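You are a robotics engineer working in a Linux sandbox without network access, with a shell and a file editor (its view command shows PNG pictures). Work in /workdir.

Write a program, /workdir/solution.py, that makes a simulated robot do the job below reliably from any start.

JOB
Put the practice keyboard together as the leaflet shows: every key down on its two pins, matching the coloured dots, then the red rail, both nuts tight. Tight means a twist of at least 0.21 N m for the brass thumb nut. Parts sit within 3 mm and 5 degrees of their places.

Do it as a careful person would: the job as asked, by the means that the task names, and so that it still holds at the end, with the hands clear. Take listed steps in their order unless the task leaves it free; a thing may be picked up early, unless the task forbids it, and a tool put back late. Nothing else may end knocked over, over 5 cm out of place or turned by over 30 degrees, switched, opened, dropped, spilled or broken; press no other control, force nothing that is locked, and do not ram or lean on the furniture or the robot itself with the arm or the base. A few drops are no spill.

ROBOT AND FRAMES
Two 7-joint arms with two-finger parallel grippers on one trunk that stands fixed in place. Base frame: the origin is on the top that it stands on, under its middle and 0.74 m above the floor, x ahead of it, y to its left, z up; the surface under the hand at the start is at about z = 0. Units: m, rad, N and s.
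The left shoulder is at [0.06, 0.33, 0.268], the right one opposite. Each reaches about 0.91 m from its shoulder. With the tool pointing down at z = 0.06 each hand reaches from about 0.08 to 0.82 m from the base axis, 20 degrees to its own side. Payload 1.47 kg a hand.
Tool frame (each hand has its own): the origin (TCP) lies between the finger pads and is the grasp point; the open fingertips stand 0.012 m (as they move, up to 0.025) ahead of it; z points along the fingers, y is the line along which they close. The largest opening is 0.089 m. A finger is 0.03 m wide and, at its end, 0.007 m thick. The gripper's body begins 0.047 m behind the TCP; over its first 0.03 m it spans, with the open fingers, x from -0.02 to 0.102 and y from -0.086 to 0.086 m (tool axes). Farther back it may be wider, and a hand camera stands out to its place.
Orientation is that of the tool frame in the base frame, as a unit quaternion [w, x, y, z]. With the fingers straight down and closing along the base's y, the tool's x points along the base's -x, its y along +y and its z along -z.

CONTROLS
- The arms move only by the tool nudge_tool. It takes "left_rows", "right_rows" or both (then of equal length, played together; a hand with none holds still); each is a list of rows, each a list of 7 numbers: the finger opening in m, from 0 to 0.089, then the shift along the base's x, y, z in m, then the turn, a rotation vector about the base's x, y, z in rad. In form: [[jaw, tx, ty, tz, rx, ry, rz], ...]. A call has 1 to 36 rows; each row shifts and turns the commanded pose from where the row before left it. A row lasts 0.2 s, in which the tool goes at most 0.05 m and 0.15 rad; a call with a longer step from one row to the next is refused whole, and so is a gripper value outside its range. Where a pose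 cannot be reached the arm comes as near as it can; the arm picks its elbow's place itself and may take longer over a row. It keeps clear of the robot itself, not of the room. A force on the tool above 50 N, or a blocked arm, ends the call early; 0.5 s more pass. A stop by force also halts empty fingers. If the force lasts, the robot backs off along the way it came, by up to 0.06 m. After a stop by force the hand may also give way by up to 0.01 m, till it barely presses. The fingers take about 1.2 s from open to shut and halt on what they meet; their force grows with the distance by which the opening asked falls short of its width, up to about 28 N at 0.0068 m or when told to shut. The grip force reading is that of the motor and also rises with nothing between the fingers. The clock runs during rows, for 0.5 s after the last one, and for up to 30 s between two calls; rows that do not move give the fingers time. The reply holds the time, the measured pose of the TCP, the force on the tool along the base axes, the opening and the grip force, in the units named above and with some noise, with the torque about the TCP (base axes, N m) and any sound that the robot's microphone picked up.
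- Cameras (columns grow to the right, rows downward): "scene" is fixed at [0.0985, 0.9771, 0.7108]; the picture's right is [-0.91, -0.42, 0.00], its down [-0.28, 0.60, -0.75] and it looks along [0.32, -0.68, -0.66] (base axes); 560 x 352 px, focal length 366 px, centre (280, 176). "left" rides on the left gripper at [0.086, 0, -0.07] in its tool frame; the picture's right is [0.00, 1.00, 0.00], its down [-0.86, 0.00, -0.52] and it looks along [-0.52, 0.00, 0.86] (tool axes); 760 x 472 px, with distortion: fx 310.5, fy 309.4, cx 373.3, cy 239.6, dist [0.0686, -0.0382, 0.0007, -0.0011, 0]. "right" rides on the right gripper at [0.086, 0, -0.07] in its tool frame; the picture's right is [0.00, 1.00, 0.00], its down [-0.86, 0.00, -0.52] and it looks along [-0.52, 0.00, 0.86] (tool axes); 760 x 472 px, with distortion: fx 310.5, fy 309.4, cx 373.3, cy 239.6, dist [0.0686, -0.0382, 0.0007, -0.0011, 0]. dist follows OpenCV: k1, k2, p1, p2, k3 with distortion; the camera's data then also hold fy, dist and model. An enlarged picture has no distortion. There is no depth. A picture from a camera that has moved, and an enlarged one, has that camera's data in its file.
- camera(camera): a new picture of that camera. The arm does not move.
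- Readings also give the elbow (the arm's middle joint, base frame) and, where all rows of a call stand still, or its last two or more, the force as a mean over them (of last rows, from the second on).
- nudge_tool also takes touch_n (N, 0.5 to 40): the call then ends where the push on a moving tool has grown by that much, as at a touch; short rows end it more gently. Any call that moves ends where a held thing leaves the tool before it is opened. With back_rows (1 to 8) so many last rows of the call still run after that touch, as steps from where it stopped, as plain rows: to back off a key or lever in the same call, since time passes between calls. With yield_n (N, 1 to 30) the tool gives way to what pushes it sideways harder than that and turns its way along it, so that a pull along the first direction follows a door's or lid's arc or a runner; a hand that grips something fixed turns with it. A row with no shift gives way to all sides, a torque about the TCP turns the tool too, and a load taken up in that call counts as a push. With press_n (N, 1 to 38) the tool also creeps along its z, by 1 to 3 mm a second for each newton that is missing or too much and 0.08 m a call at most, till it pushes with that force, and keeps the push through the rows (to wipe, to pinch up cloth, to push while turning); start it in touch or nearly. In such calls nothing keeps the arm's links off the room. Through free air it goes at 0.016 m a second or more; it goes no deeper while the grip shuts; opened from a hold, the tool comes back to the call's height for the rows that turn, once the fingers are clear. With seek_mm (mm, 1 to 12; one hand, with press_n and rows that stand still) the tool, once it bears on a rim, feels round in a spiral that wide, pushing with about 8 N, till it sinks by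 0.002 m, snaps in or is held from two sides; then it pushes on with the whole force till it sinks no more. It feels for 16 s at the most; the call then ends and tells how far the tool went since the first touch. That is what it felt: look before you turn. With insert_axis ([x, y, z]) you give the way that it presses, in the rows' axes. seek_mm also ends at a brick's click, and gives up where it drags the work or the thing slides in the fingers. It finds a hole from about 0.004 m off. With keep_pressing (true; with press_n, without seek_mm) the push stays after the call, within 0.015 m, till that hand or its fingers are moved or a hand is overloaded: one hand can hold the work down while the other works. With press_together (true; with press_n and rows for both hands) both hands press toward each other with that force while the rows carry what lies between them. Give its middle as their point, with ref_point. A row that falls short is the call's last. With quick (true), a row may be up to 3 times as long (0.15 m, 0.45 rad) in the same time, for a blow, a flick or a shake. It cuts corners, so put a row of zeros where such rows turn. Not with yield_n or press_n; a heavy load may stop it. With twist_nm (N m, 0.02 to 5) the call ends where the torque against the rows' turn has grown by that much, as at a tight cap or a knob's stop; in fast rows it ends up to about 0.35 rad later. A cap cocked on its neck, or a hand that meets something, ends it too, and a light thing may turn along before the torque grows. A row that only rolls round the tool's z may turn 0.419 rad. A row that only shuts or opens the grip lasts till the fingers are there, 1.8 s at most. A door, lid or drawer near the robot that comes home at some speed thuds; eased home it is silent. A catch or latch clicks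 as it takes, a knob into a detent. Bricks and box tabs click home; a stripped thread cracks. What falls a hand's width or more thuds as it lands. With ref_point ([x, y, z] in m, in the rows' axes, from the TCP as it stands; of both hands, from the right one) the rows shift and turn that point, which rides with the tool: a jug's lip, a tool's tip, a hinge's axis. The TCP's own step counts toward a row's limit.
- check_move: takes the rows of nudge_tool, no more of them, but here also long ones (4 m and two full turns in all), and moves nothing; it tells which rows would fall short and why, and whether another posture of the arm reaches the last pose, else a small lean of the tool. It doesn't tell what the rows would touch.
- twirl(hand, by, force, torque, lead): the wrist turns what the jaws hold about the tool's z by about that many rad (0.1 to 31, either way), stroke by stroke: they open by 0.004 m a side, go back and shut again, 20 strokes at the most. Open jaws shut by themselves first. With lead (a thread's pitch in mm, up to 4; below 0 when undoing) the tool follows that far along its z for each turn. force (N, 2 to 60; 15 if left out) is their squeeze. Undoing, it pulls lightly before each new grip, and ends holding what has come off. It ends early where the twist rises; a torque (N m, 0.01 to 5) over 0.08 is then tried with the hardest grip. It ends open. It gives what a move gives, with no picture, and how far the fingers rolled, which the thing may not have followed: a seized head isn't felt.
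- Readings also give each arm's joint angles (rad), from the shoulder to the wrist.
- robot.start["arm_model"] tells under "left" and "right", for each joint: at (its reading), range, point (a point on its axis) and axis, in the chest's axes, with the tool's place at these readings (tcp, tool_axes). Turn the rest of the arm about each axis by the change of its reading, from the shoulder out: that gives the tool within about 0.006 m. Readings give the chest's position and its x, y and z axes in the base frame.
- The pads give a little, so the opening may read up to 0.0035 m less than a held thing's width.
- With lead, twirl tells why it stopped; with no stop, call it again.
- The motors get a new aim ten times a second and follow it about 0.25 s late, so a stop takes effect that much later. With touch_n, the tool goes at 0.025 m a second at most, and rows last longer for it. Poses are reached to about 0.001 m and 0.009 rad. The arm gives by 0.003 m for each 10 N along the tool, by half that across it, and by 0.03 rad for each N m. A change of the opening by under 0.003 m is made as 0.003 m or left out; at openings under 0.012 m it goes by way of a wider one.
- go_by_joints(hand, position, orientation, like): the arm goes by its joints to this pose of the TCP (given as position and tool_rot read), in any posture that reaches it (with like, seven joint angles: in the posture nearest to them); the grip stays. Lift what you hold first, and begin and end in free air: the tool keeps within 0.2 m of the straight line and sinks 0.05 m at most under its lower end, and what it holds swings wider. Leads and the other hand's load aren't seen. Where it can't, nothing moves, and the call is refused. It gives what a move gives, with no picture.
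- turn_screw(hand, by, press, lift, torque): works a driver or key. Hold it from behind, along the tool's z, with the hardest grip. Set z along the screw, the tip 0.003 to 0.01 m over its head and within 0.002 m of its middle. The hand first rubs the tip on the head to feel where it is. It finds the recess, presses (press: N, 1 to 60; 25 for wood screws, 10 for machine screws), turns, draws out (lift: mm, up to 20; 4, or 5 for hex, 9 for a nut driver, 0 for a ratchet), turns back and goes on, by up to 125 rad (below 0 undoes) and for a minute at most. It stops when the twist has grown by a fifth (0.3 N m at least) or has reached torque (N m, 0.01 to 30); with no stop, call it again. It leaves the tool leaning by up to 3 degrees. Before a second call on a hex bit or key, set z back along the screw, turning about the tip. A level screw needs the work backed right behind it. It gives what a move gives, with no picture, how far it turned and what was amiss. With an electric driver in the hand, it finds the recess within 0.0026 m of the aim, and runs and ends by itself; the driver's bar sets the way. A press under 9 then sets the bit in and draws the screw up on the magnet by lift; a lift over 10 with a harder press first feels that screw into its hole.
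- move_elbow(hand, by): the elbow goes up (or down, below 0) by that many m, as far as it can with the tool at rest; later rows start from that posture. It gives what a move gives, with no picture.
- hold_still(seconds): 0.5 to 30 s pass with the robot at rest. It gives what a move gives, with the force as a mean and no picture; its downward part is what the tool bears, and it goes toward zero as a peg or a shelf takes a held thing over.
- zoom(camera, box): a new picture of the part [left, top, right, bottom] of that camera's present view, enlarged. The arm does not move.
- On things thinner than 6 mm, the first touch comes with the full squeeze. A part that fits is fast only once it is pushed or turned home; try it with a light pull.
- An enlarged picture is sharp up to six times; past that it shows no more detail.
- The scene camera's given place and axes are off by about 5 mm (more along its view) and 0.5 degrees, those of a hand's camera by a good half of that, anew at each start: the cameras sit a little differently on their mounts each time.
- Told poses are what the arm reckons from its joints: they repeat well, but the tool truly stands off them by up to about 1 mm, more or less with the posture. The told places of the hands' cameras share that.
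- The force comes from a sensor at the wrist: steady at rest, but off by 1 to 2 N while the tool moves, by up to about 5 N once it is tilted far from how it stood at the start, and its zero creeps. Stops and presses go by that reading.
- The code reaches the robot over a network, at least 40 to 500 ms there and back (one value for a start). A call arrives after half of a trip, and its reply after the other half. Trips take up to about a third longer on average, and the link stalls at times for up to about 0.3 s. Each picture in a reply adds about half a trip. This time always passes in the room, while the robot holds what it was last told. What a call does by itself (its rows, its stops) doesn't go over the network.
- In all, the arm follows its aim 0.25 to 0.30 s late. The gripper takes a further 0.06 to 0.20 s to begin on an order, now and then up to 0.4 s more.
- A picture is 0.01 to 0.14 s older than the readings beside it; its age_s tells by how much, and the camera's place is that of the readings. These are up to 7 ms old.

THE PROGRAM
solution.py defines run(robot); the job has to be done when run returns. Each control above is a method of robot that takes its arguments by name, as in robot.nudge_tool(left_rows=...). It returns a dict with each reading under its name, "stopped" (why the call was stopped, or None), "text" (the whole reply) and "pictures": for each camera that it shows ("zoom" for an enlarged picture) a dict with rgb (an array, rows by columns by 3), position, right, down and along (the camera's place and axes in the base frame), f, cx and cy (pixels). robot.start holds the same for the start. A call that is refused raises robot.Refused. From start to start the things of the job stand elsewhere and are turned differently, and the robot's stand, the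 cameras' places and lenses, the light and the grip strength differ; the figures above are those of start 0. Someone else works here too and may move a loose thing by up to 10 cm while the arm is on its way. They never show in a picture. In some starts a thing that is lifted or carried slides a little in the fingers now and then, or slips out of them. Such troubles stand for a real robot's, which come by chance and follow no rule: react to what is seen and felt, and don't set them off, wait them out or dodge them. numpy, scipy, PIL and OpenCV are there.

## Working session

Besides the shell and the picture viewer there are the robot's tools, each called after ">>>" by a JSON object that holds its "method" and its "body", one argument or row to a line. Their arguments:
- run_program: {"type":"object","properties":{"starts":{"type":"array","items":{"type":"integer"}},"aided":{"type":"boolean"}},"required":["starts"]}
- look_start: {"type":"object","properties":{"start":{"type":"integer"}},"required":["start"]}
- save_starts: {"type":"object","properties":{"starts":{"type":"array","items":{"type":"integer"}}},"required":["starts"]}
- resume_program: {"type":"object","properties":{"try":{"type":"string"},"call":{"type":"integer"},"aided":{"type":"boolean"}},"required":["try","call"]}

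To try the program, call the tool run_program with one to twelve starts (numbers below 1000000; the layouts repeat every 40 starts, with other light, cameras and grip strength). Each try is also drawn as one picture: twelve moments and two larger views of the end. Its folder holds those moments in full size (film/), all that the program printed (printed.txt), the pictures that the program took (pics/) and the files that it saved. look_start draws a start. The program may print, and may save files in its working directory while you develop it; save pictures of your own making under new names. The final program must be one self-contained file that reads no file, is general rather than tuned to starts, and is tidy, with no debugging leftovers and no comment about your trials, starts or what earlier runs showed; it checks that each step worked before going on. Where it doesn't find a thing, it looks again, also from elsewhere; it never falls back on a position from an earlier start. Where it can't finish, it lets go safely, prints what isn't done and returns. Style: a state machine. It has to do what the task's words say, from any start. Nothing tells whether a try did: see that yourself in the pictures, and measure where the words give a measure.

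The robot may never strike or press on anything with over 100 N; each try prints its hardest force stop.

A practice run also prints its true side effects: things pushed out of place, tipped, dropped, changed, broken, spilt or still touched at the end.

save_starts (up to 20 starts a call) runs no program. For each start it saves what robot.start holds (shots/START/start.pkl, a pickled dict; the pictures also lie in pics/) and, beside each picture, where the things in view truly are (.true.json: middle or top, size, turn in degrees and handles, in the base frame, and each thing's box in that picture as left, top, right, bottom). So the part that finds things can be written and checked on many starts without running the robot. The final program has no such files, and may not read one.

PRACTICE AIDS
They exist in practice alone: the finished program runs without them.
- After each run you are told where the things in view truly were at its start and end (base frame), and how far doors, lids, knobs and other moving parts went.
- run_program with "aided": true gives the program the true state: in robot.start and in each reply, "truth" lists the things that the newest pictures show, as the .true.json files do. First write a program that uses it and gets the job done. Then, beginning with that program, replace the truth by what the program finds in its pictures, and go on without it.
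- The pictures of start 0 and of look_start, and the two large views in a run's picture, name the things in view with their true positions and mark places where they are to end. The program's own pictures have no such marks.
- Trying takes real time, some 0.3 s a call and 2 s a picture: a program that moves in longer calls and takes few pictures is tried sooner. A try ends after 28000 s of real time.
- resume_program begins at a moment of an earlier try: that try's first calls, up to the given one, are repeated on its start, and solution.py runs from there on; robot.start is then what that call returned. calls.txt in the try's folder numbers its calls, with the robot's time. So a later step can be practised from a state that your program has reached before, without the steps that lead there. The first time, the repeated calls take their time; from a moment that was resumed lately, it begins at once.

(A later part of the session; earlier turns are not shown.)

```bash
cd /workdir && sed -n 371,730p src/f_machine.py
```

```text
            arm.mount_error, arm.calibrated, self.frame = mount_error, True, frame
        return State.SURVEY

    def survey(self):
        """Looks over the whole table for the loose parts."""
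        self.loose, views = [], []
        for view in self.panorama():
            views.append(view)
            self.take_stock(view, self.needed())
        found, self.loose = sorted(self.loose, key=lambda seen: -seen.share * seen.colour), []
        for seen in found:
            if self.missing()[seen.kind]:
                self.loose.append(seen)
        if self.field is None:
            self.map_table()
        self.unfound = self.missing()
        traces = [self.find_missing(views, self.viewed, [kind]) for kind in self.unfound]
        self.leads = [trace.middle for trace in traces if trace.count > 0]
        return State.CHOOSE

    def choose(self):
        """Takes the leaflet's next step, and settles the part and the arm for it. Fallen parts are seen to first."""
        step = next((step for step in self.steps if not step.fitted), None)
        if step is None:
            return State.FINISH
        if step is not self.step:
            self.step, self.visits, self.failed = step, Counter(), []
        self.arm.rise_to(CARRY_HEIGHT)
        self.unfound &= self.missing()
        if self.missing() and self.leads:
            return State.HUNT
        self.leads = []
        if self.missing() - self.unfound:
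            return State.SURVEY
        astray = sorted((seen for seen in self.loose if seen.astray), key=lambda seen: -seen.middle[2])
        for parts in [*([seen] for seen in astray), [seen for seen in self.loose if seen.kind == step.kind]]:
            plan = self.best_plan(parts, self.arms)
            if plan is not None:
                first = self.adopt(plan)
                return first if plan.part.astray else State.LOCATE
        return State.SURVEY

    def hunt(self):
        """Looks round a place where a missing part may lie, any way up and on top of anything.

        A fallen part that is found off the pictures' middle, or is small, gets a second and closer look.
        """
        place = self.leads.pop()
        views = self.circle(place, 0.13, 0.35)
        self.examine(views, place)
        for seen in self.loose:
            off = np.linalg.norm((seen.middle - place)[:2])
            if seen.astray and off < 0.3 and (off > 0.07 or seen.kind == "nut"):
                closer = self.circle(seen.middle, *((0.11, 0.24) if seen.kind == "nut" else (0.13, 0.33)))
                self.examine(views + closer, seen.middle)
                break
        return State.CHOOSE

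    def locate(self):
        """Looks at the chosen part and its neighbours from close by, and from elsewhere if it is not there."""
        arm, expected = self.arm, self.plan.part
        arm.jaw = OPEN
        arm.unwind()
        self.loose.remove(expected)
        yaw = heading(self.plan.hand) + 0.6 * np.sin(2.0 * self.visits[State.HUNT])
        for turn, back, height in ((0, 0.06, 0.26), (0.8, 0.1, 0.45)):
            arm.follow(arm.route(arm.lookout(expected.pose[:3, 3], yaw + turn, back, height)))
            view = arm.look()
            found = self.take_stock(view, [expected.kind], expected.pose[:2, 3], 0.28)
            if self.missing()[expected.kind]:
                found += filter(None, [confirm_standing([view], expected)])
            near = [seen for seen in found if apart(seen.pose, expected.pose) < 0.02]
            if near or not self.missing()[expected.kind]:
                break
        if not near:
            self.leads.append(expected.middle)
            return State.CHOOSE
        part = near[0]
        self.loose = [seen for seen in self.loose if seen.kind != part.kind or apart(seen.pose, part.pose) > 0.018]
        for other in self.loose:
            if apart(other.pose, part.pose) < 0.25 and not other.astray:
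                seen = refit(view, other.kind, flat(other.pose), reach=7 * MM)
                if seen.share > 0.6 and seen.count > 40:
                    other.pose = seen.pose
        self.loose.append(part)
        plan = self.best_plan([part], [arm])
        if plan is None:
            self.failed.append(self.plan.hand)
            return State.CHOOSE
        return self.adopt(plan)

    def push(self):
        """Pushes a part that the fingers cannot get round out into the open, where it is looked for afresh."""
        arm, plan = self.arm, self.plan
        arm.unwind()
        self.failed.append(plan.hand)
        if self.close_on_part():
            arm.feel(pose(plan.grasp.stroke) @ arm.aim)
            plan.part.pose = pose(plan.grasp.stroke) @ plan.part.pose
        self.lose(plan.part)
        arm.withdraw()
        return State.CHOOSE

    def grasp(self):
        """Grips the part. One that is missed more than once is looked for afresh."""
        arm, plan = self.arm, self.plan
        arm.unwind()
        self.failed.append(plan.hand)
        holding = self.close_on_part() and arm.opening > 0.008
        as_planned = abs(arm.opening - plan.grasp.width) < 0.004
        if not holding or not (as_planned or plan.part.astray):
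            arm.grip(max(arm.opening + 0.004 * (arm.jaw == 0), plan.opening))
            arm.withdraw()
            if plan.part.astray or len(self.failed) > 1:
                self.lose(plan.part)
            return State.CHOOSE
        self.failed.pop()
        self.loose.remove(plan.part)
        self.held = inverse(plan.grasp.hand)
        if plan.seat is not None:
            return State.CARRY
        return State.HANDOVER if plan.grasp.quarter and as_planned else State.SHIFT

    def close_on_part(self):
        """Goes down to the part, checks its place once more if it is to be fitted, and shuts the fingers."""
        arm, plan = self.arm, self.plan
        arm.jaw = plan.opening
        arm.travel(approach(plan.hand))
        if arm.feel(backed(plan.hand, HOVER)) > NEAR_ENOUGH:
            return False
        if plan.seat is not None:
            view = arm.look()
            if plan.part.kind == "nut" and upturned_nut([view], flat(plan.part.pose)):
                plan.part.astray = True
                return False
            seen = refit(view, plan.part.kind, flat(plan.part.pose), reach=3 * MM)
            if seen.share < 0.5 or seen.colour < 0.2 or seen.ends < 0.4 or apart(seen.pose, plan.part.pose) > 0.004:
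                return False
            plan.part.pose = flat(seen.pose)
        if arm.feel(plan.hand) > NEAR_ENOUGH:
            return False
        arm.grip(0)
        return True

    def handover(self):
        """Rights a toppled part by a quarter turn: held out aslant, it passes to the other hand by its next face."""
        giver, plan, given = self.arm, self.plan, self.plan.grasp
        taker = next(arm for arm in self.arms if arm is not giver)
        way = -np.copysign(1, given.along)
        quarter = given.quarter - np.sign(given.quarter)
        taken = side_grasp(plan.part.kind, given.along + 0.11 * way, quarter, np.pi * (way > 0))
        aslant = pose(roll=-(given.quarter + taken.quarter) * np.pi / 4)
        between = aslant @ pose((-(given.along + taken.along) / 2, 0, 0))
        where = max((pose(MEETING, yaw) @ between for yaw in (0, np.pi)),
                    key=lambda option: (option @ given.hand)[1, 2] * giver.side)
        self.lift()
        giver.travel(where @ given.hand, self.load())
        taker.jaw = taken.width + 0.035
        taker.travel(backed(where @ taken.hand, 0.09))
        if taker.feel(where @ taken.hand) < NEAR_ENOUGH:
            taker.grip(0)
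        passed = taker.jaw == 0 and abs(taker.opening - taken.width) < 0.005
        if passed:
            self.arm, self.held, plan.arm, plan.grasp = taker, inverse(taken.hand), taker, taken
        free = giver if passed else taker
        free.grip(free.opening + 0.025)
        free.withdraw(0.09)
        self.use(self.arm)
        return State.HANDOVER if passed and taken.quarter else State.SHIFT

    def shift(self):
        """Sets the part down at a free spot. Unless it is then sure to stand upright, it is looked for afresh."""
        arm, kind, grasp = self.arm, self.plan.part.kind, self.plan.grasp
        lying = raised(grasp.lying, -apply(grasp.lying, SHAPES[kind].skin[:, :3])[:, 2].min())
        self.lift()
        spot = self.free_spot(lying @ grasp.hand)
        self.failed.append(spot @ lying @ grasp.hand)
        arm.bring(raised(spot @ lying @ grasp.hand, 0.12), self.load())
        if not self.holds_part():
            return State.RECOVER
        sure = lying[2, 2] > 0.99 and abs(arm.opening - grasp.width) < 0.004
        sure = sure and not (kind == "nut" and self.plan.part.astray) and self.see_held(arm.look())
        if arm.feel(raised(spot @ lying, -0.001) @ inverse(self.held)) > NEAR_ENOUGH and not arm.reply["stopped"]:
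            raise Halted
        self.failed.pop()
        self.let_go()
        self.loose.append(Sighting(kind, spot))
        if not sure:
            self.lose(self.loose[-1])
        arm.withdraw()
        return State.CHOOSE

    def carry(self):
        """Brings the part over the frame and measures both in one picture."""
        arm, kind, again = self.arm, self.step.kind, self.visits[State.CARRY] - 1
        hand = self.plan.seat @ self.plan.grasp.hand
        aside = 0.6 * hand[1, 3] + 0.03 * np.sin(2.0 * again)
        over = self.frame @ camera_over((-0.04, aside, 0.27), heading(hand), 0.4)
        self.lift()
        arm.bring(over, self.load())
        view = arm.look()
        if not self.holds_part() or not self.see_held(view):
            return State.RECOVER
        if not self.see_frame(view, [(SHAPES[kind], view.hand @ self.held)]) and again % 3 < 2:
            self.find_frame()
            return State.CARRY
        return State.LOWER

    def lower(self):
        """Lowers the part on its pins or studs, feeling round over their tips where the fit is close."""
        arm, kind, again = self.arm, self.step.kind, self.visits[State.LOWER] - 1
        goal = self.release_pose()
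        tips = (STUD_TIP_Z if kind in ("rail", "nut") else PIN_TIP_Z) * MM - goal[2, 3]
        snags, radius, lean, ends = [(tips - 0.004, tips + 0.002)], again % 5 * 0.45 * MM, 0, [(0, 0, 0)]
        if kind == "rail":
            snags, radius = [(tips - 0.013, tips + 0.005)], 0.8 * MM + radius / 2
            lean, ends = -0.03 * np.sign(self.plan.grasp.along), grid((-STUD_Y * MM, STUD_Y * MM), 0, 0)
        elif kind == "nut":
            radius = 0
        else:
            snags, ends = snags + [(0, 0.007)], grid((-0.105, 0), 0, 0)
        top = snags[0][1]
        arm.move(self.frame @ raised(goal, top + 0.004) @ pose(pitch=lean) @ inverse(self.held))
        if not self.see_held(arm.look()):
            return State.RECOVER
        goal = self.release_pose()
        way = [self.frame @ part @ inverse(self.held) for part in descent(goal, top, snags, radius, lean)]
        if kind != "nut":
            arm.follow(way, touch_n=TOUCH + 2 * (radius > 0))
        else:
            arm.feel(way[-1], 0.001, 9)
            arm.stir(way[-1])
        view = arm.look()
        if not self.holds_part():
            return State.RECOVER
        seen = self.see_held(view)
        short = (apply(inverse(self.frame) @ view.hand @ self.held, ends) - apply(goal, ends))[:, 2].max()
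        if not seen or short > (0.005 if kind == "rail" else 0.003 if kind != "nut" else 0.004):
            arm.move(raised(arm.aim, top + 0.01), 0.01)
            return State.SHIFT if again % 5 == 4 else State.CARRY
        if kind == "nut":
            self.screw = pose((arm.hand @ self.held)[:3, 3] + (0, 0, self.plan.grasp.hand[2, 3]))
            return State.TIGHTEN
        return State.RELEASE

    def tighten(self):
        """Screws the nut down stroke by stroke, till two strokes in a row end at the twist asked for."""
        arm, lowest = self.arm, self.step.seat[2, 3] + self.plan.grasp.hand[2, 3]
        bearing = arm.polar(self.screw)[1] + 0.15 * arm.side
        yaws = np.linspace(*sorted((bearing, 1.75 * arm.side), reverse=True), 20)
        if self.held is None:
            arm.jaw = self.plan.opening
            arm.travel(raised(self.screw @ pose(yaw=yaws[0]), 0.04))
            arm.feel(self.screw @ pose(yaw=yaws[0]))
        stops = 0
        for stroke in range(MOST_STROKES):
            push = arm.reading("force") * (1, 1, 0)
            if np.linalg.norm(push) > FIRM:
                self.screw = pose(GIVE * push) @ self.screw     # the hand turns beside the stud
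            self.let_go()
            arm.move(self.screw @ pose(yaw=yaws[0]))
            arm.grip(0)
            if abs(arm.opening - self.plan.grasp.width) > 0.004:
                self.leads.append(self.screw[:3, 3])
                self.screw = None
                return State.RECOVER
            sunk = np.minimum(PITCH * (yaws[0] - yaws) / (2 * np.pi), max(self.screw[2, 3] - lowest, 0))
            way = [self.screw @ pose((0, 0, -z), yaw) for yaw, z in zip(yaws[1:], sunk[1:])]
            arm.follow(way, twist_nm=TIGHT if stroke < 0.75 * MOST_STROKES else JUST_TIGHT)
            self.screw = raised(self.screw, -np.interp(-heading(arm.hand), -yaws, sunk))
            stops = stops + 1 if "torque" in (arm.reply["stopped"] or "") else 0
            if stops == 2:
                return State.RELEASE
        self.let_go()
        return State.FINISH

    def release(self):
        self.placed = True
        self.let_go()
        self.arm.withdraw()
        return State.INSPECT

    def inspect(self):
        """Looks whether the part lies in its seat. If three views do not show it there, it is fitted anew."""
        arm, step, again = self.arm, self.step, (self.visits[State.INSPECT] - 1) % 3
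        y = step.seat[1, 3]
        aside = 0.4 * y if step.kind in ("rail", "nut") else y - np.copysign(0.11, y)
        yaw = heading(self.plan.seat @ self.plan.grasp.hand) + (0, 0.4, -0.4)[again]
        arm.rise_to(0.14)
        arm.travel(self.frame @ camera_over((-0.045, aside, 0.27 + 0.02 * again), yaw, 0.4))
        view = arm.look()
        framed = self.see_frame(view, [(SHAPES[step.kind], self.frame @ step.seat)])
        seat = self.frame @ step.seat
        seen = refit(view, step.kind, seat, SEATED, screens=self.screens())
        points = SHAPES[step.kind].corners
        off = apply(inverse(seat) @ seen.pose, points) - points
        down = off[:, 2].max() < (0.002 if step.kind == "nut" else 0.0045)
        step.fitted = seen.share > 0.6 and seen.colour > 0.12 and down and np.abs(off[:, :2]).max() < 0.003
        if not step.fitted and not framed:
            self.find_frame()
        if not step.fitted and (again < 2 or not framed):
            return State.INSPECT
        self.placed = False
        if step.fitted:
            self.screw = None
            return State.CHOOSE
        self.leads.append(seat[:3, 3])
        return State.CHOOSE if self.screw is None else State.TIGHTEN

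    def recover(self):
        """After a move that was stopped or a part that is not where it was: backs off and takes stock."""
        arm = self.arm
        arm.grip(arm.jaw)
        if self.held is not None and not self.holds_part():
            self.leads.append(apply(arm.hand @ self.held, SHAPES[self.plan.part.kind].middle))
            self.held = None
            self.placed = self.plan.seat is not None and self.step.kind != "nut" and self.in_frame(self.leads[-1])
        if self.held is None:
            arm.grip(min(max(arm.opening + 0.004, 0.015), OPEN))
        with suppress(Halted):
            arm.rise_to(np.clip(arm.aim[2, 3] + 0.03, CARRY_HEIGHT, HIGH), 0.02)
        self.use(arm)
        arm.unwind(self.load())
        if self.held is not None:
            return State.SHIFT if self.plan.seat is None or self.visits[State.RECOVER] % 2 == 0 else State.CARRY
        if self.placed:
            return State.INSPECT
        if self.screw is not None:
            return State.TIGHTEN
        if not all(arm.calibrated for arm in self.arms):
            return State.ORIENT
        return State.SURVEY if self.field is None else State.CHOOSE

    def finish(self):
        """Puts down what is still held, takes the hands away and tells what is not done."""
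        for _ in range(4):
            try:
                if self.held is not None and self.holds_part():
                    self.shift()
                for arm in self.arms:
                    self.park(arm)
                break
            except (Halted, self.robot.Refused):
                with suppress(Halted, self.robot.Refused):
                    self.recover()
        else:
            print("A hand could not be moved clear.")
        for step in self.steps:
            if not step.fitted:
                print(f"Not done: {step.name}")


def run(robot):
    Assembly(robot).run()
```

View /workdir/runs/054_start147/film.png

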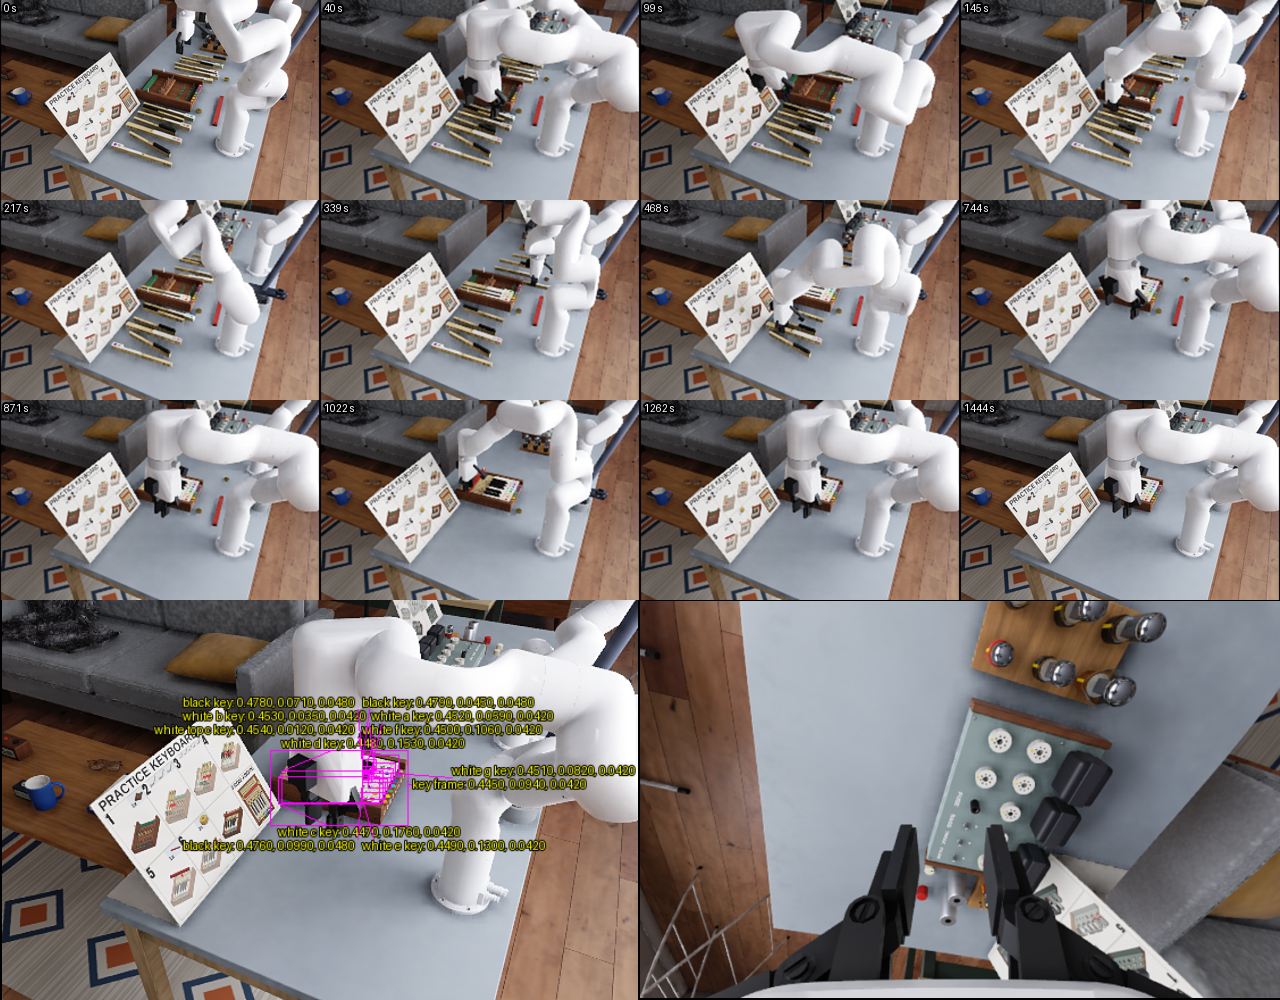

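```bash
cd /workdir && for d in runs/054*; do echo -n "${d#runs/}: "; grep -B1 'pushes' $d/log.txt | grep ' F ' | sed -E 's/.*\] (\[[^]]*\]) w .* ([A-Z]+)$/\1 \2/' | tr '\n' ' '; grep -ci 'crack' $d/log.txt; done; cat x_under.py | head -30; ls -t v | head -20
```

```text
054_start132: [-0.01 -0.05  0.01] RELEASE [-0.05 -0.04  0.01] RELEASE 0
054_start138: [-0.02 -0.07 -0.06] RELEASE [ 0.17 -0.09 -0.3 ] RELEASE 0
054_start142: [ 0.02 -0.06 -0.19] RELEASE [-0.12 -0.06  0.01] RELEASE 0
054_start143: [-0.04 -0.08 -0.16] RELEASE [-0.04 -0.01 -0.3 ] RELEASE 0
054_start144: [ 0.04  0.07 -0.27] RELEASE [ 0.1  -0.02 -0.26] RELEASE 0
054_start145: [0.07 0.12 0.04] RELEASE [ 0.06  0.17 -0.27] RELEASE 0
054_start147: [ 0.03 -0.18 -0.15] RELEASE [-0.02 -0.13 -0.29] RELEASE 0
054_start148: [ 0.15  0.16 -0.2 ] RELEASE [-0.01  0.23 -0.04] RELEASE 0
054_start150: [ 0.17  0.1  -0.12] RELEASE [ 0.16 -0.09 -0.19] RELEASE 0
054_start151: [-0.04  0.04 -0.22] RELEASE [-0.07 -0.07 -0.29] RELEASE 0
054_start152: [-0.01  0.04 -0.16] RELEASE [ 0.01  0.   -0.22] RELEASE 0
054_start153: [ 0.09  0.02 -0.23] RELEASE [-0.12 -0.08 -0.01] RELEASE 0

def run(robot):
    A=Assembly(robot); A.survey()
    for kind in ('nut','nut','rail'):
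        part=[s for s in A.loose if s.kind==kind and not getattr(s,'done',0)][0]; part.done=1
        arm=max(A.arms,key=lambda a:a.polar(part.pose)[0]); A.use(arm)
        print(kind,part.pose[:3,3])
        if kind=='rail': yaw=heading(part.pose)+np.pi/2; yaw=yaw if np.sin(yaw)*arm.side<0 else yaw+np.pi
        else: yaw=arm.polar(part.pose)[1]
        h=pose(part.pose[:3,3],yaw)@camera_over((-0.24,0,0.2),0,-0.3)
        arm.follow(arm.route(h)); v=arm.look()
        u=v.pixels(apply(inverse(v.camera),part.pose[:3,3]+(0,0,.008)))
        w=60 if kind=='nut' else 130
        robot.zoom(camera=arm.name,box=[int(u[0]-w),int(u[1]-w*.6),int(u[0]+w),int(u[1]+w*.6)])
a.png
t33a.txt
t33b.txt
o2.txt
b.png
o1.txt
map_028_start0.png
map_028_start8.png
map_028_start3.png
map_028_start2.png
rows25.pkl
rows1.pkl
c.png
```

```bash
cd /workdir && sed -n 555,572p runs/054_start132/calls.txt | cut -c1-200; sed -n 425,450p runs/054_start132/log.txt | grep -v '~ check' | cut -c1-220; cat mkresume.py
```

```text
555 1292.0 s nudge_tool
556 1293.5 s nudge_tool
557 1297.8 s nudge_tool
558 1299.5 s nudge_tool
559 1304.5 s nudge_tool
560 1306.0 s nudge_tool
561 1310.3 s nudge_tool
562 1312.0 s nudge_tool
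563 1316.9 s nudge_tool
564 1318.6 s nudge_tool
565 1322.9 s nudge_tool
566 1324.6 s nudge_tool
567 1328.2 s nudge_tool
568 1330.0 s nudge_tool
569 1332.8 s nudge_tool
570 1334.6 s nudge_tool
571 1335.8 s nudge_tool
572 1337.3 s nudge_tool
locate call 485 t 1082.0 thumb nut 1 right elbow z 0.487 [ 0.4 -0.9 -0.8  2.  -0.6  1.8 -2.2]
    p131 detect nut [270.7 72.7 0.0 | -0 -0 -0] 1.00 44 0.98
    plan nut right cost 0.53 open 0.0394 w 0.0274 along 0.000 roll 0 q 0 left 0  [271.  73.  30.] [-68.  -0.   0.] 
grasp call 487 t 1087.4 thumb nut 1 right elbow z 0.5641 [ 1.1 -0.1 -0.1  2.4  0.4  0.7 -1.3]
    p132 fit nut [0.2 -0.2 -0.0 | 0 0 0] sh 0.95 e 0.90 n 44 col 0.97
    F [-0.5  0.7  0. ] [-0.08 -0.09 -0.02] w 0.0281 held [0.0 0.0 0.0 | 0 0 0]  CARRY
carry call 492 t 1103.7 thumb nut 1 right elbow z 0.5321 [ 1.2  0.3 -0.1  2.3  0.   0.5 -0.9]
    p133 search nut [-0.5 -0.6 0.3 | 0 -1 -0] sh 0.68 e 0.58 n 34 col 0.13
    p133 search dots [0.1 0.2 0.1 | -0 0 -0] sh 0.92 e 0.89 n 78 col 0.47
    p133 fit frame [0.0 0.1 0.1 | -0 0 1] sh 0.90 e 0.89 n 80 col 0.47
    F [ 0.4  0.3 -1. ] [0.01 0.05 0.  ] w 0.0281 held [-0.5 -0.6 0.3 | 0 -1 -0]  LOWER
lower call 495 t 1107.6 thumb nut 1 right elbow z 0.547 [ 1.  -0.5 -0.4  2.8  0.2  0.7 -1.1]
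    p134 search nut [0.5 -0.7 0.5 | 0 -6 0] sh 1.00 e 1.00 n 34 col 0.87
    p135 search nut [-0.1 0.3 -0.4 | 0 -0 0] sh 1.00 e 1.00 n 34 col 0.95
    F [-1.2  1.6 -0.1] [-0.13 -0.07 -0.02] w 0.0281 held [-0.0 -0.9 0.3 | -0 -8 0] short 0.1 TIGHTEN
tighten call 499 t 1114.1 thumb nut 1 right elbow z 0.5329 [ 1.   0.3 -0.3  2.1  0.1  0.8 -1. ]
      ! 567 nudge_tool stopped in row 12 (right hand): the torque grew by the amount asked [] [0.45 0.   0.1 ]
      ! 571 nudge_tool stopped in row 3 (right hand): the torque grew by the amount asked [] [0.45 0.   0.1 ]
    F [ 0.1  3.  -0.4] [-0.01 -0.05  0.01] w 0.0266 held   RELEASE
    pushes 2 6 5 4 4 2 2 4 2 2 3 3 3 2 2 2 2 3
release call 571 t 1335.8 thumb nut 1 right elbow z 0.5329 [ 0.7  0.3  0.   2.  -0.   0.8 -2.9]
inspect call 573 t 1339.0 thumb nut 1 right elbow z 0.5421 [ 0.7  0.2  0.   2.  -0.   0.9 -2.9]
    p136 search dots [0.1 0.1 0.1 | -0 0 1] sh 0.93 e 0.95 n 89 col 0.66
    p136 fit frame [0.0 -0.1 0.1 | -0 0 -1] sh 0.88 e 0.90 n 93 col 0.66
    p136 fit nut [-0.6 0.1 -0.8 | -0 24 0] sh 0.95 e 0.95 n 44 col 0.54
    off [0.58 0.12] -1.1 -0.4 CHOOSE
"""python3 mkresume.py RUN CALL [extra.py] : solution.py that goes on from a saved state"""
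import sys,pickle,zlib,base64,os,subprocess,numpy as np
run,call=sys.argv[1:3]; st=int(run.split('start')[1])%40
f=f'runs/{run}/state{call}.z'
if os.path.exists(f): H=pickle.loads(zlib.decompress(open(f,'rb').read()))
else:
    H=pickle.load(open(f'runs/{run}/hunt{call}.pkl','rb')); F=H['foreign']; field=np.zeros_like(F); field[:104,50:290]=True
    H=dict(loose=[(k,p,.9,.9,100,.9,a) for k,p,a in H['loose']],frame=H['frame'],leads=[H['lead']],fit=H['fit'],foreign=F,viewed=np.ones_like(F),bare=~F,field=field,unfound={},arm='right',mount=H['mount'])
s0=pickle.load(open(f'shots/{st}/start.pkl','rb')); H['model']={k:s0[k] for k in('arm_model','chest position')}
blob=base64.b64encode(zlib.compress(pickle.dumps(H))).decode()
open('x_tmp.py','w').write(open('x_log.py').read()+(open(sys.argv[3]).read() if len(sys.argv)>3 else '')+f'''
import pickle,zlib,base64
def run(robot):
    H=pickle.loads(zlib.decompress(base64.b64decode("{blob}")))
    r=Counting(robot); r.start=dict(robot.hold_still(seconds=.5),**H['model']); CUR.append(r); A=Assembly(r); CUR.append(A); t=time.time()
    A.frame,A.leads,A.foreign,A.viewed,A.bare,A.field,A.unfound=H['frame'],H['leads'],H['foreign'],H['viewed'],H['bare'],H['field'],Counter(H['unfound'])
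    A.foreign=A.foreign&~within(TABLE_CELLS[..., :2], (0, -0.35), (0.25, 0.35))
    A.loose=[Sighting(*x) for x in H['loose']]
    for s,f in zip(A.steps,H['fit']): s.fitted=f
    for a in A.arms:
        a.mount_error,a.calibrated=H['mount'][a.name],True
        if a.name==H['arm']: A.arm=a
    first=[1]; o=A.orient
    A.orient=lambda: State.CHOOSE if first and first.pop() else o()
    A.run()
    print('fitted',sum(s.fitted for s in A.steps),{{k[:4]:v for k,v in Counter(SEQ).items()}},f'real {{time.time()-t:.0f}} cpu {{time.process_time():.0f}}')
''')
subprocess.run(['python3','dev.py','x_tmp.py'])
```

```bash
cd /workdir && cat > solution.py <<'EOF'
import numpy as np
def run(robot):
    H='right'
    def go(rows,**k): return robot.nudge_tool(**{H+'_rows':rows},**k)
    def nut():
        t=[x for x in robot.camera(camera=H).get('truth',[]) if 'nut' in x['name']]
        return [(x['centre'],x['yaw']) for x in t]
    def yaw(r):
        w,x,y,z=r[H+'_tool_rot']; return np.degrees(2*np.arctan2(y,x))
    def show(tag,r):
        T=np.array([robot.hold_still(seconds=.5)[H+'_ft_torque'] for _ in range(3)])
        print(tag,'hand %.1f'%yaw(r),'Tz',T[:,2].round(2),'w',r[H+'_gripper_width'],'g',r[H+'_gripper_force'],nut())
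    r=robot.hold_still(seconds=.5); show('as left',r)
    r=go([[0.034,0,0,0,0,0,0]]); show('open',r)
    r=go([[0.034,0,0,0,0,0,0.1]]*3); show('back',r)
    r=go([[0,0,0,0,0,0,0]]); show('shut',r)
    for k in range(22):
        r=go([[0,0,0,0,0,0,-0.015]]); show(f'step {k}',r)
EOF
```

```text
(no output)
```

>>> {"method": "resume_program", "body": {
  "try": "054_start132",
  "call": 571,
  "aided": true
}}

```text
start 132: the program ran to its end; ended at 1488 s after 130 calls; force stops 0; side effects: kb nut0 is still touched; picture: runs/055_start132/film.png
truly, at the start (base frame, m): key frame middle [0.371, -0.104, 0.042], turned -88.0 degrees; white c key middle [0.368, -0.423, 0.011], turned -93.0 degrees; white d key middle [0.39, 0.13, 0.011], turned -90.0 degrees; white e key middle [0.465, -0.262, 0.011], turned -94.0 degrees; white f key middle [0.194, -0.548, 0.011], turned -95.0 degrees; white g key middle [0.378, 0.05, 0.011], turned -91.0 degrees; white a key middle [0.351, -0.371, 0.011], turned -88.0 degrees; white b key middle [0.379, 0.343, 0.011], turned -101.0 degrees; white top c key middle [0.39, 0.215, 0.011], turned -90.0 degrees; black key middle [0.132, 0.125, 0.017], turned -96.0 degrees; black key middle [0.416, 0.173, 0.017], turned -90.0 degrees; black key middle [0.391, 0.267, 0.017], turned -91.0 degrees; black key middle [0.424, -0.319, 0.017], turned -95.0 degrees; black key middle [0.287, -0.481, 0.017], turned -89.0 degrees; key stop rail middle [0.141, -0.069, 0.007], turned -83.0 degrees; brass thumb nut middle [0.154, 0.22, 0.008], turned -37.0 degrees
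truly, at the end (base frame, m): key frame middle [0.371, -0.104, 0.042], turned -88.0 degrees; white c key middle [0.374, -0.022, 0.042], turned -88.0 degrees; white d key middle [0.374, -0.045, 0.042], turned -88.0 degrees; white e key middle [0.374, -0.069, 0.042], turned -88.0 degrees; white f key middle [0.375, -0.093, 0.042], turned -88.0 degrees; white g key middle [0.377, -0.116, 0.042], turned -88.0 degrees; white a key middle [0.377, -0.139, 0.042], turned -88.0 degrees; white b key middle [0.379, -0.163, 0.042], turned -88.0 degrees; white top c key middle [0.38, -0.187, 0.042], turned -88.0 degrees; black key middle [0.4, -0.058, 0.048], turned -88.0 degrees; black key middle [0.403, -0.153, 0.048], turned -87.0 degrees; black key middle [0.402, -0.127, 0.048], turned -88.0 degrees; black key middle [0.398, -0.031, 0.048], turned -88.0 degrees; black key middle [0.401, -0.1, 0.048], turned -88.0 degrees; key stop rail middle [0.45, -0.102, 0.064], turned 92.0 degrees; brass thumb nut middle [0.447, 0.003, 0.079], turned 138.0 degrees
as left hand 209.4 Tz [ 0.14 -0.01  0.2 ] w 0.0266 g 19.8 [([0.447, 0.003, 0.079], 139.0)]
open hand 209.1 Tz [ 0.    0.   -0.01] w 0.0338 g 0.0 [([0.447, 0.003, 0.079], 139.0)]
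back hand 226.7 Tz [0. 0. 0.] w 0.0338 g 0.0 [([0.447, 0.003, 0.079], 139.0)]
shut hand 226.5 Tz [ 0.09 -0.07 -0.06] w 0.0281 g 19.8 [([0.447, 0.003, 0.079], 139.0)]
step 0 hand 225.6 Tz [ 0.09 -0.12  0.05] w 0.0281 g 19.5 [([0.447, 0.003, 0.079], 139.0)]
step 1 hand 225.0 Tz [ 0.01  0.05 -0.01] w 0.0281 g 19.7 [([0.447, 0.003, 0.079], 139.0)]
step 2 hand 223.9 Tz [-0.12  0.07 -0.1 ] w 0.0281 g 20.4 [([0.447, 0.003, 0.079], 139.0)]
step 3 hand 223.3 Tz [ 0.01  0.06 -0.1 ] w 0.0277 g 20.2 [([0.447, 0.003, 0.079], 139.0)]
step 4 hand 222.2 Tz [-0.04 -0.09 -0.12] w 0.0277 g 19.4 [([0.447, 0.003, 0.079], 139.0)]
step 5 hand 221.6 Tz [0.   0.06 0.01] w 0.0277 g 19.5 [([0.447, 0.003, 0.079], 139.0)]
step 6 hand 220.3 Tz [-0.03 -0.17 -0.17] w 0.0277 g 20.1 [([0.447, 0.003, 0.079], 139.0)]
step 7 hand 219.8 Tz [-0.13 -0.04  0.01] w 0.0277 g 19.8 [([0.447, 0.003, 0.079], 139.0)]
step 8 hand 218.7 Tz [-0.06  0.02  0.01] w 0.0277 g 19.7 [([0.447, 0.003, 0.079], 140.0)]
step 9 hand 218.1 Tz [ 0.02 -0.12 -0.17] w 0.0274 g 20.1 [([0.447, 0.003, 0.079], 140.0)]
step 10 hand 217.2 Tz [-0.03 -0.01 -0.17] w 0.0274 g 19.9 [([0.447, 0.003, 0.079], 140.0)]
step 11 hand 216.3 Tz [-0.08 -0.02 -0.19] w 0.0274 g 19.7 [([0.447, 0.003, 0.079], 140.0)]
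step 12 hand 215.3 Tz [-0.09 -0.12 -0.09] w 0.0266 g 19.9 [([0.447, 0.003, 0.079], 141.0)]
step 13 hand 214.7 Tz [-0.17 -0.19 -0.14] w 0.0266 g 19.6 [([0.447, 0.003, 0.079], 141.0)]
step 14 hand 213.7 Tz [0.02 0.03 0.12] w 0.0266 g 20.0 [([0.447, 0.003, 0.079], 141.0)]
step 15 hand 213.2 Tz [ 0.11 -0.02  0.06] w 0.0266 g 19.4 [([0.447, 0.003, 0.079], 141.0)]
step 16 hand 212.3 Tz [ 0.06  0.2  -0.06] w 0.0266 g 19.5 [([0.447, 0.003, 0.079], 141.0)]
step 17 hand 211.5 Tz [ 0.17  0.13 -0.02] w 0.0266 g 19.9 [([0.447, 0.003, 0.079], 140.0)]
step 18 hand 210.7 Tz [ 0.17  0.03 -0.03] w 0.0266 g 19.5 [([0.447, 0.003, 0.079], 140.0)]
step 19 hand 209.9 Tz [0.12 0.21 0.16] w 0.0266 g 19.6 [([0.447, 0.003, 0.079], 139.0)]
step 20 hand 209.1 Tz [0.23 0.12 0.2 ] w 0.0266 g 19.6 [([0.447, 0.003, 0.079], 139.0)]
step 21 hand 208.2 Tz [0.11 0.06 0.2 ] w 0.0266 g 19.8 [([0.447, 0.003, 0.079], 138.0)]
```

```bash
cd /workdir
cat > x_tq.py <<'EOF'
import numpy as np
class T:
    def __init__(s,robot,H): s.r=robot; s.H=H; s.jaw=0; s.last=robot.hold_still(seconds=.5)
    def go(s,rows,**k): s.last=s.r.nudge_tool(**{s.H+'_rows':rows},**k); return s.last
    def grip(s,j): s.jaw=j; return s.go([[j,0,0,0,0,0,0]])
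    def turn(s,a,pace=0.08,**k):
        n=int(abs(a)/pace-1e-9)+1; return s.go([[s.jaw,0,0,0,0,0,a/n]]*n,**k)
    def nut(s):
        t=[x for x in s.r.camera(camera=s.H).get('truth',[]) if 'nut' in x['name']]
        return t[0]['yaw'] if t else None
    def yaw(s):
        w,x,y,z=s.last[s.H+'_tool_rot']; return np.degrees(2*np.arctan2(y,x))%360
    def show(s,tag,n=10):
        R=[s.r.hold_still(seconds=.5) for _ in range(n)]; s.last=R[-1]
        Z=np.array([r[s.H+'_ft_torque'][2] for r in R]); F=np.mean([r[s.H+'_force'] for r in R],0)
        print(f'{tag}: hand {s.yaw():.1f} nut {s.nut()} Tz {Z.mean():.2f} sd {Z.std():.2f} w',s.last[s.H+'_gripper_width'],'F',F.round(0))
EOF
cp x_tq.py solution.py; cat >> solution.py <<'EOF'
def run(robot):
    t=T(robot,'right'); t.grip(.034); t.show('open',1)
    t.grip(0); t.show('shut',6)
    for k in range(10): t.turn(0.1); t.show(f'undo {k}',8)
    t.grip(.034); t.show('open',1); t.turn(0.5); t.grip(0); t.show('shut',6)
    for k in range(26): t.turn(-0.05); t.show(f'do {k}',8)
    t.grip(.034); t.show('open',1)
EOF
```

```text
(no output)
```

>>> {"method": "resume_program", "body": {
  "try": "054_start132",
  "call": 571,
  "aided": true
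}}

```text
start 132: the program ran to its end; ended at 1824 s after 387 calls; force stops 0; side effects: none; picture: runs/056_start132/film.png
truly, at the start (base frame, m): key frame middle [0.371, -0.104, 0.042], turned -88.0 degrees; white c key middle [0.368, -0.423, 0.011], turned -93.0 degrees; white d key middle [0.39, 0.13, 0.011], turned -90.0 degrees; white e key middle [0.465, -0.262, 0.011], turned -94.0 degrees; white f key middle [0.194, -0.548, 0.011], turned -95.0 degrees; white g key middle [0.378, 0.05, 0.011], turned -91.0 degrees; white a key middle [0.351, -0.371, 0.011], turned -88.0 degrees; white b key middle [0.379, 0.343, 0.011], turned -101.0 degrees; white top c key middle [0.39, 0.215, 0.011], turned -90.0 degrees; black key middle [0.132, 0.125, 0.017], turned -96.0 degrees; black key middle [0.416, 0.173, 0.017], turned -90.0 degrees; black key middle [0.391, 0.267, 0.017], turned -91.0 degrees; black key middle [0.424, -0.319, 0.017], turned -95.0 degrees; black key middle [0.287, -0.481, 0.017], turned -89.0 degrees; key stop rail middle [0.141, -0.069, 0.007], turned -83.0 degrees; brass thumb nut middle [0.154, 0.22, 0.008], turned -37.0 degrees
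truly, at the end (base frame, m): key frame middle [0.371, -0.105, 0.042], turned -88.0 degrees; white c key middle [0.374, -0.023, 0.042], turned -88.0 degrees; white d key middle [0.374, -0.046, 0.042], turned -88.0 degrees; white e key middle [0.375, -0.069, 0.042], turned -88.0 degrees; white f key middle [0.376, -0.093, 0.042], turned -88.0 degrees; white g key middle [0.377, -0.116, 0.042], turned -88.0 degrees; white a key middle [0.378, -0.14, 0.042], turned -88.0 degrees; white b key middle [0.379, -0.163, 0.042], turned -88.0 degrees; white top c key middle [0.38, -0.187, 0.042], turned -88.0 degrees; black key middle [0.4, -0.059, 0.048], turned -88.0 degrees; black key middle [0.403, -0.154, 0.048], turned -88.0 degrees; black key middle [0.402, -0.127, 0.048], turned -88.0 degrees; black key middle [0.399, -0.031, 0.048], turned -88.0 degrees; black key middle [0.402, -0.1, 0.048], turned -88.0 degrees; key stop rail middle [0.45, -0.102, 0.064], turned 92.0 degrees; brass thumb nut middle [0.447, 0.002, 0.079], turned 137.0 degrees
.]
undo 3: hand 232.0 nut 159.0 Tz -0.01 sd 0.01 w 0.0266 F [-1.  2. -0.]
undo 4: hand 237.9 nut 165.0 Tz -0.01 sd 0.01 w 0.0266 F [-1.  1. -0.]
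undo 5: hand 243.4 nut 171.0 Tz -0.01 sd 0.01 w 0.0266 F [-1.  2. -0.]
undo 6: hand 249.4 nut 177.0 Tz -0.02 sd 0.00 w 0.0266 F [-0.  1. -0.]
undo 7: hand 254.8 nut -178.0 Tz 0.01 sd 0.01 w 0.0266 F [-0.  1. -0.]
undo 8: hand 260.7 nut -172.0 Tz -0.01 sd 0.01 w 0.0266 F [-1.  0. -0.]
undo 9: hand 262.6 nut -170.0 Tz -0.01 sd 0.01 w 0.0263 F [-1.  0. -0.]
open: hand 262.6 nut -170.0 Tz -0.01 sd 0.00 w 0.0338 F [-0.  1. -0.]
shut: hand 262.1 nut -170.0 Tz 0.01 sd 0.01 w 0.0266 F [-1.  1. -0.]
do 0: hand 259.6 nut -172.0 Tz -0.00 sd 0.00 w 0.0263 F [-1.  1. -0.]
do 1: hand 256.6 nut -175.0 Tz 0.01 sd 0.00 w 0.0263 F [-1.  1. -0.]
do 2: hand 253.9 nut -178.0 Tz -0.00 sd 0.00 w 0.0263 F [-1.  0. -0.]
do 3: hand 251.0 nut 179.0 Tz 0.01 sd 0.01 w 0.0263 F [-1.  1. -0.]
do 4: hand 248.1 nut 176.0 Tz 0.01 sd 0.00 w 0.0263 F [-1.  1. -0.]
do 5: hand 245.3 nut 174.0 Tz -0.01 sd 0.00 w 0.0263 F [-1.  1. -0.]
do 6: hand 242.4 nut 171.0 Tz 0.02 sd 0.00 w 0.0263 F [-1.  1.  0.]
do 7: hand 239.5 nut 168.0 Tz 0.03 sd 0.00 w 0.0263 F [-3. -0.  0.]
do 8: hand 236.5 nut 164.0 Tz 0.02 sd 0.01 w 0.0263 F [-3. -0.  0.]
do 9: hand 233.9 nut 162.0 Tz 0.01 sd 0.00 w 0.0263 F [-1.  4. -0.]
do 10: hand 231.2 nut 159.0 Tz 0.03 sd 0.01 w 0.0263 F [-3.  3. -0.]
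do 11: hand 228.2 nut 156.0 Tz 0.02 sd 0.03 w 0.0263 F [-3.  3. -0.]
do 12: hand 225.3 nut 153.0 Tz 0.02 sd 0.04 w 0.0263 F [-3.  3.  0.]
do 13: hand 222.5 nut 151.0 Tz 0.04 sd 0.04 w 0.0263 F [-3.  3. -0.]
do 14: hand 219.5 nut 148.0 Tz 0.02 sd 0.02 w 0.0263 F [-4.  1. -0.]
do 15: hand 216.8 nut 145.0 Tz 0.08 sd 0.04 w 0.0266 F [-3.  3.  0.]
do 16: hand 213.8 nut 143.0 Tz 0.10 sd 0.05 w 0.0266 F [-4.  2. -0.]
do 17: hand 211.2 nut 141.0 Tz 0.12 sd 0.03 w 0.0266 F [-4.  3. -0.]
do 18: hand 208.2 nut 139.0 Tz 0.14 sd 0.02 w 0.0266 F [-4.  3.  0.]
do 19: hand 205.7 nut 138.0 Tz 0.14 sd 0.04 w 0.0274 F [-3.  3.  0.]
do 20: hand 202.6 nut 138.0 Tz 0.13 sd 0.03 w 0.0274 F [-3.  4.  0.]
do 21: hand 199.7 nut 137.0 Tz 0.11 sd 0.02 w 0.0277 F [-3.  3. -0.]
do 22: hand 196.6 nut 137.0 Tz 0.11 sd 0.03 w 0.0277 F [-2.  5. -0.]
do 23: hand 194.0 nut 137.0 Tz 0.07 sd 0.04 w 0.0281 F [-3.  4.  0.]
do 24: hand 190.8 nut 137.0 Tz 0.05 sd 0.05 w 0.0281 F [-3.  4.  0.]
do 25: hand 188.0 nut 137.0 Tz 0.03 sd 0.04 w 0.0281 F [-2.  4. -0.]
open: hand 188.0 nut 137.0 Tz -0.01 sd 0.00 w 0.0338 F [-1.  1. -0.]
```

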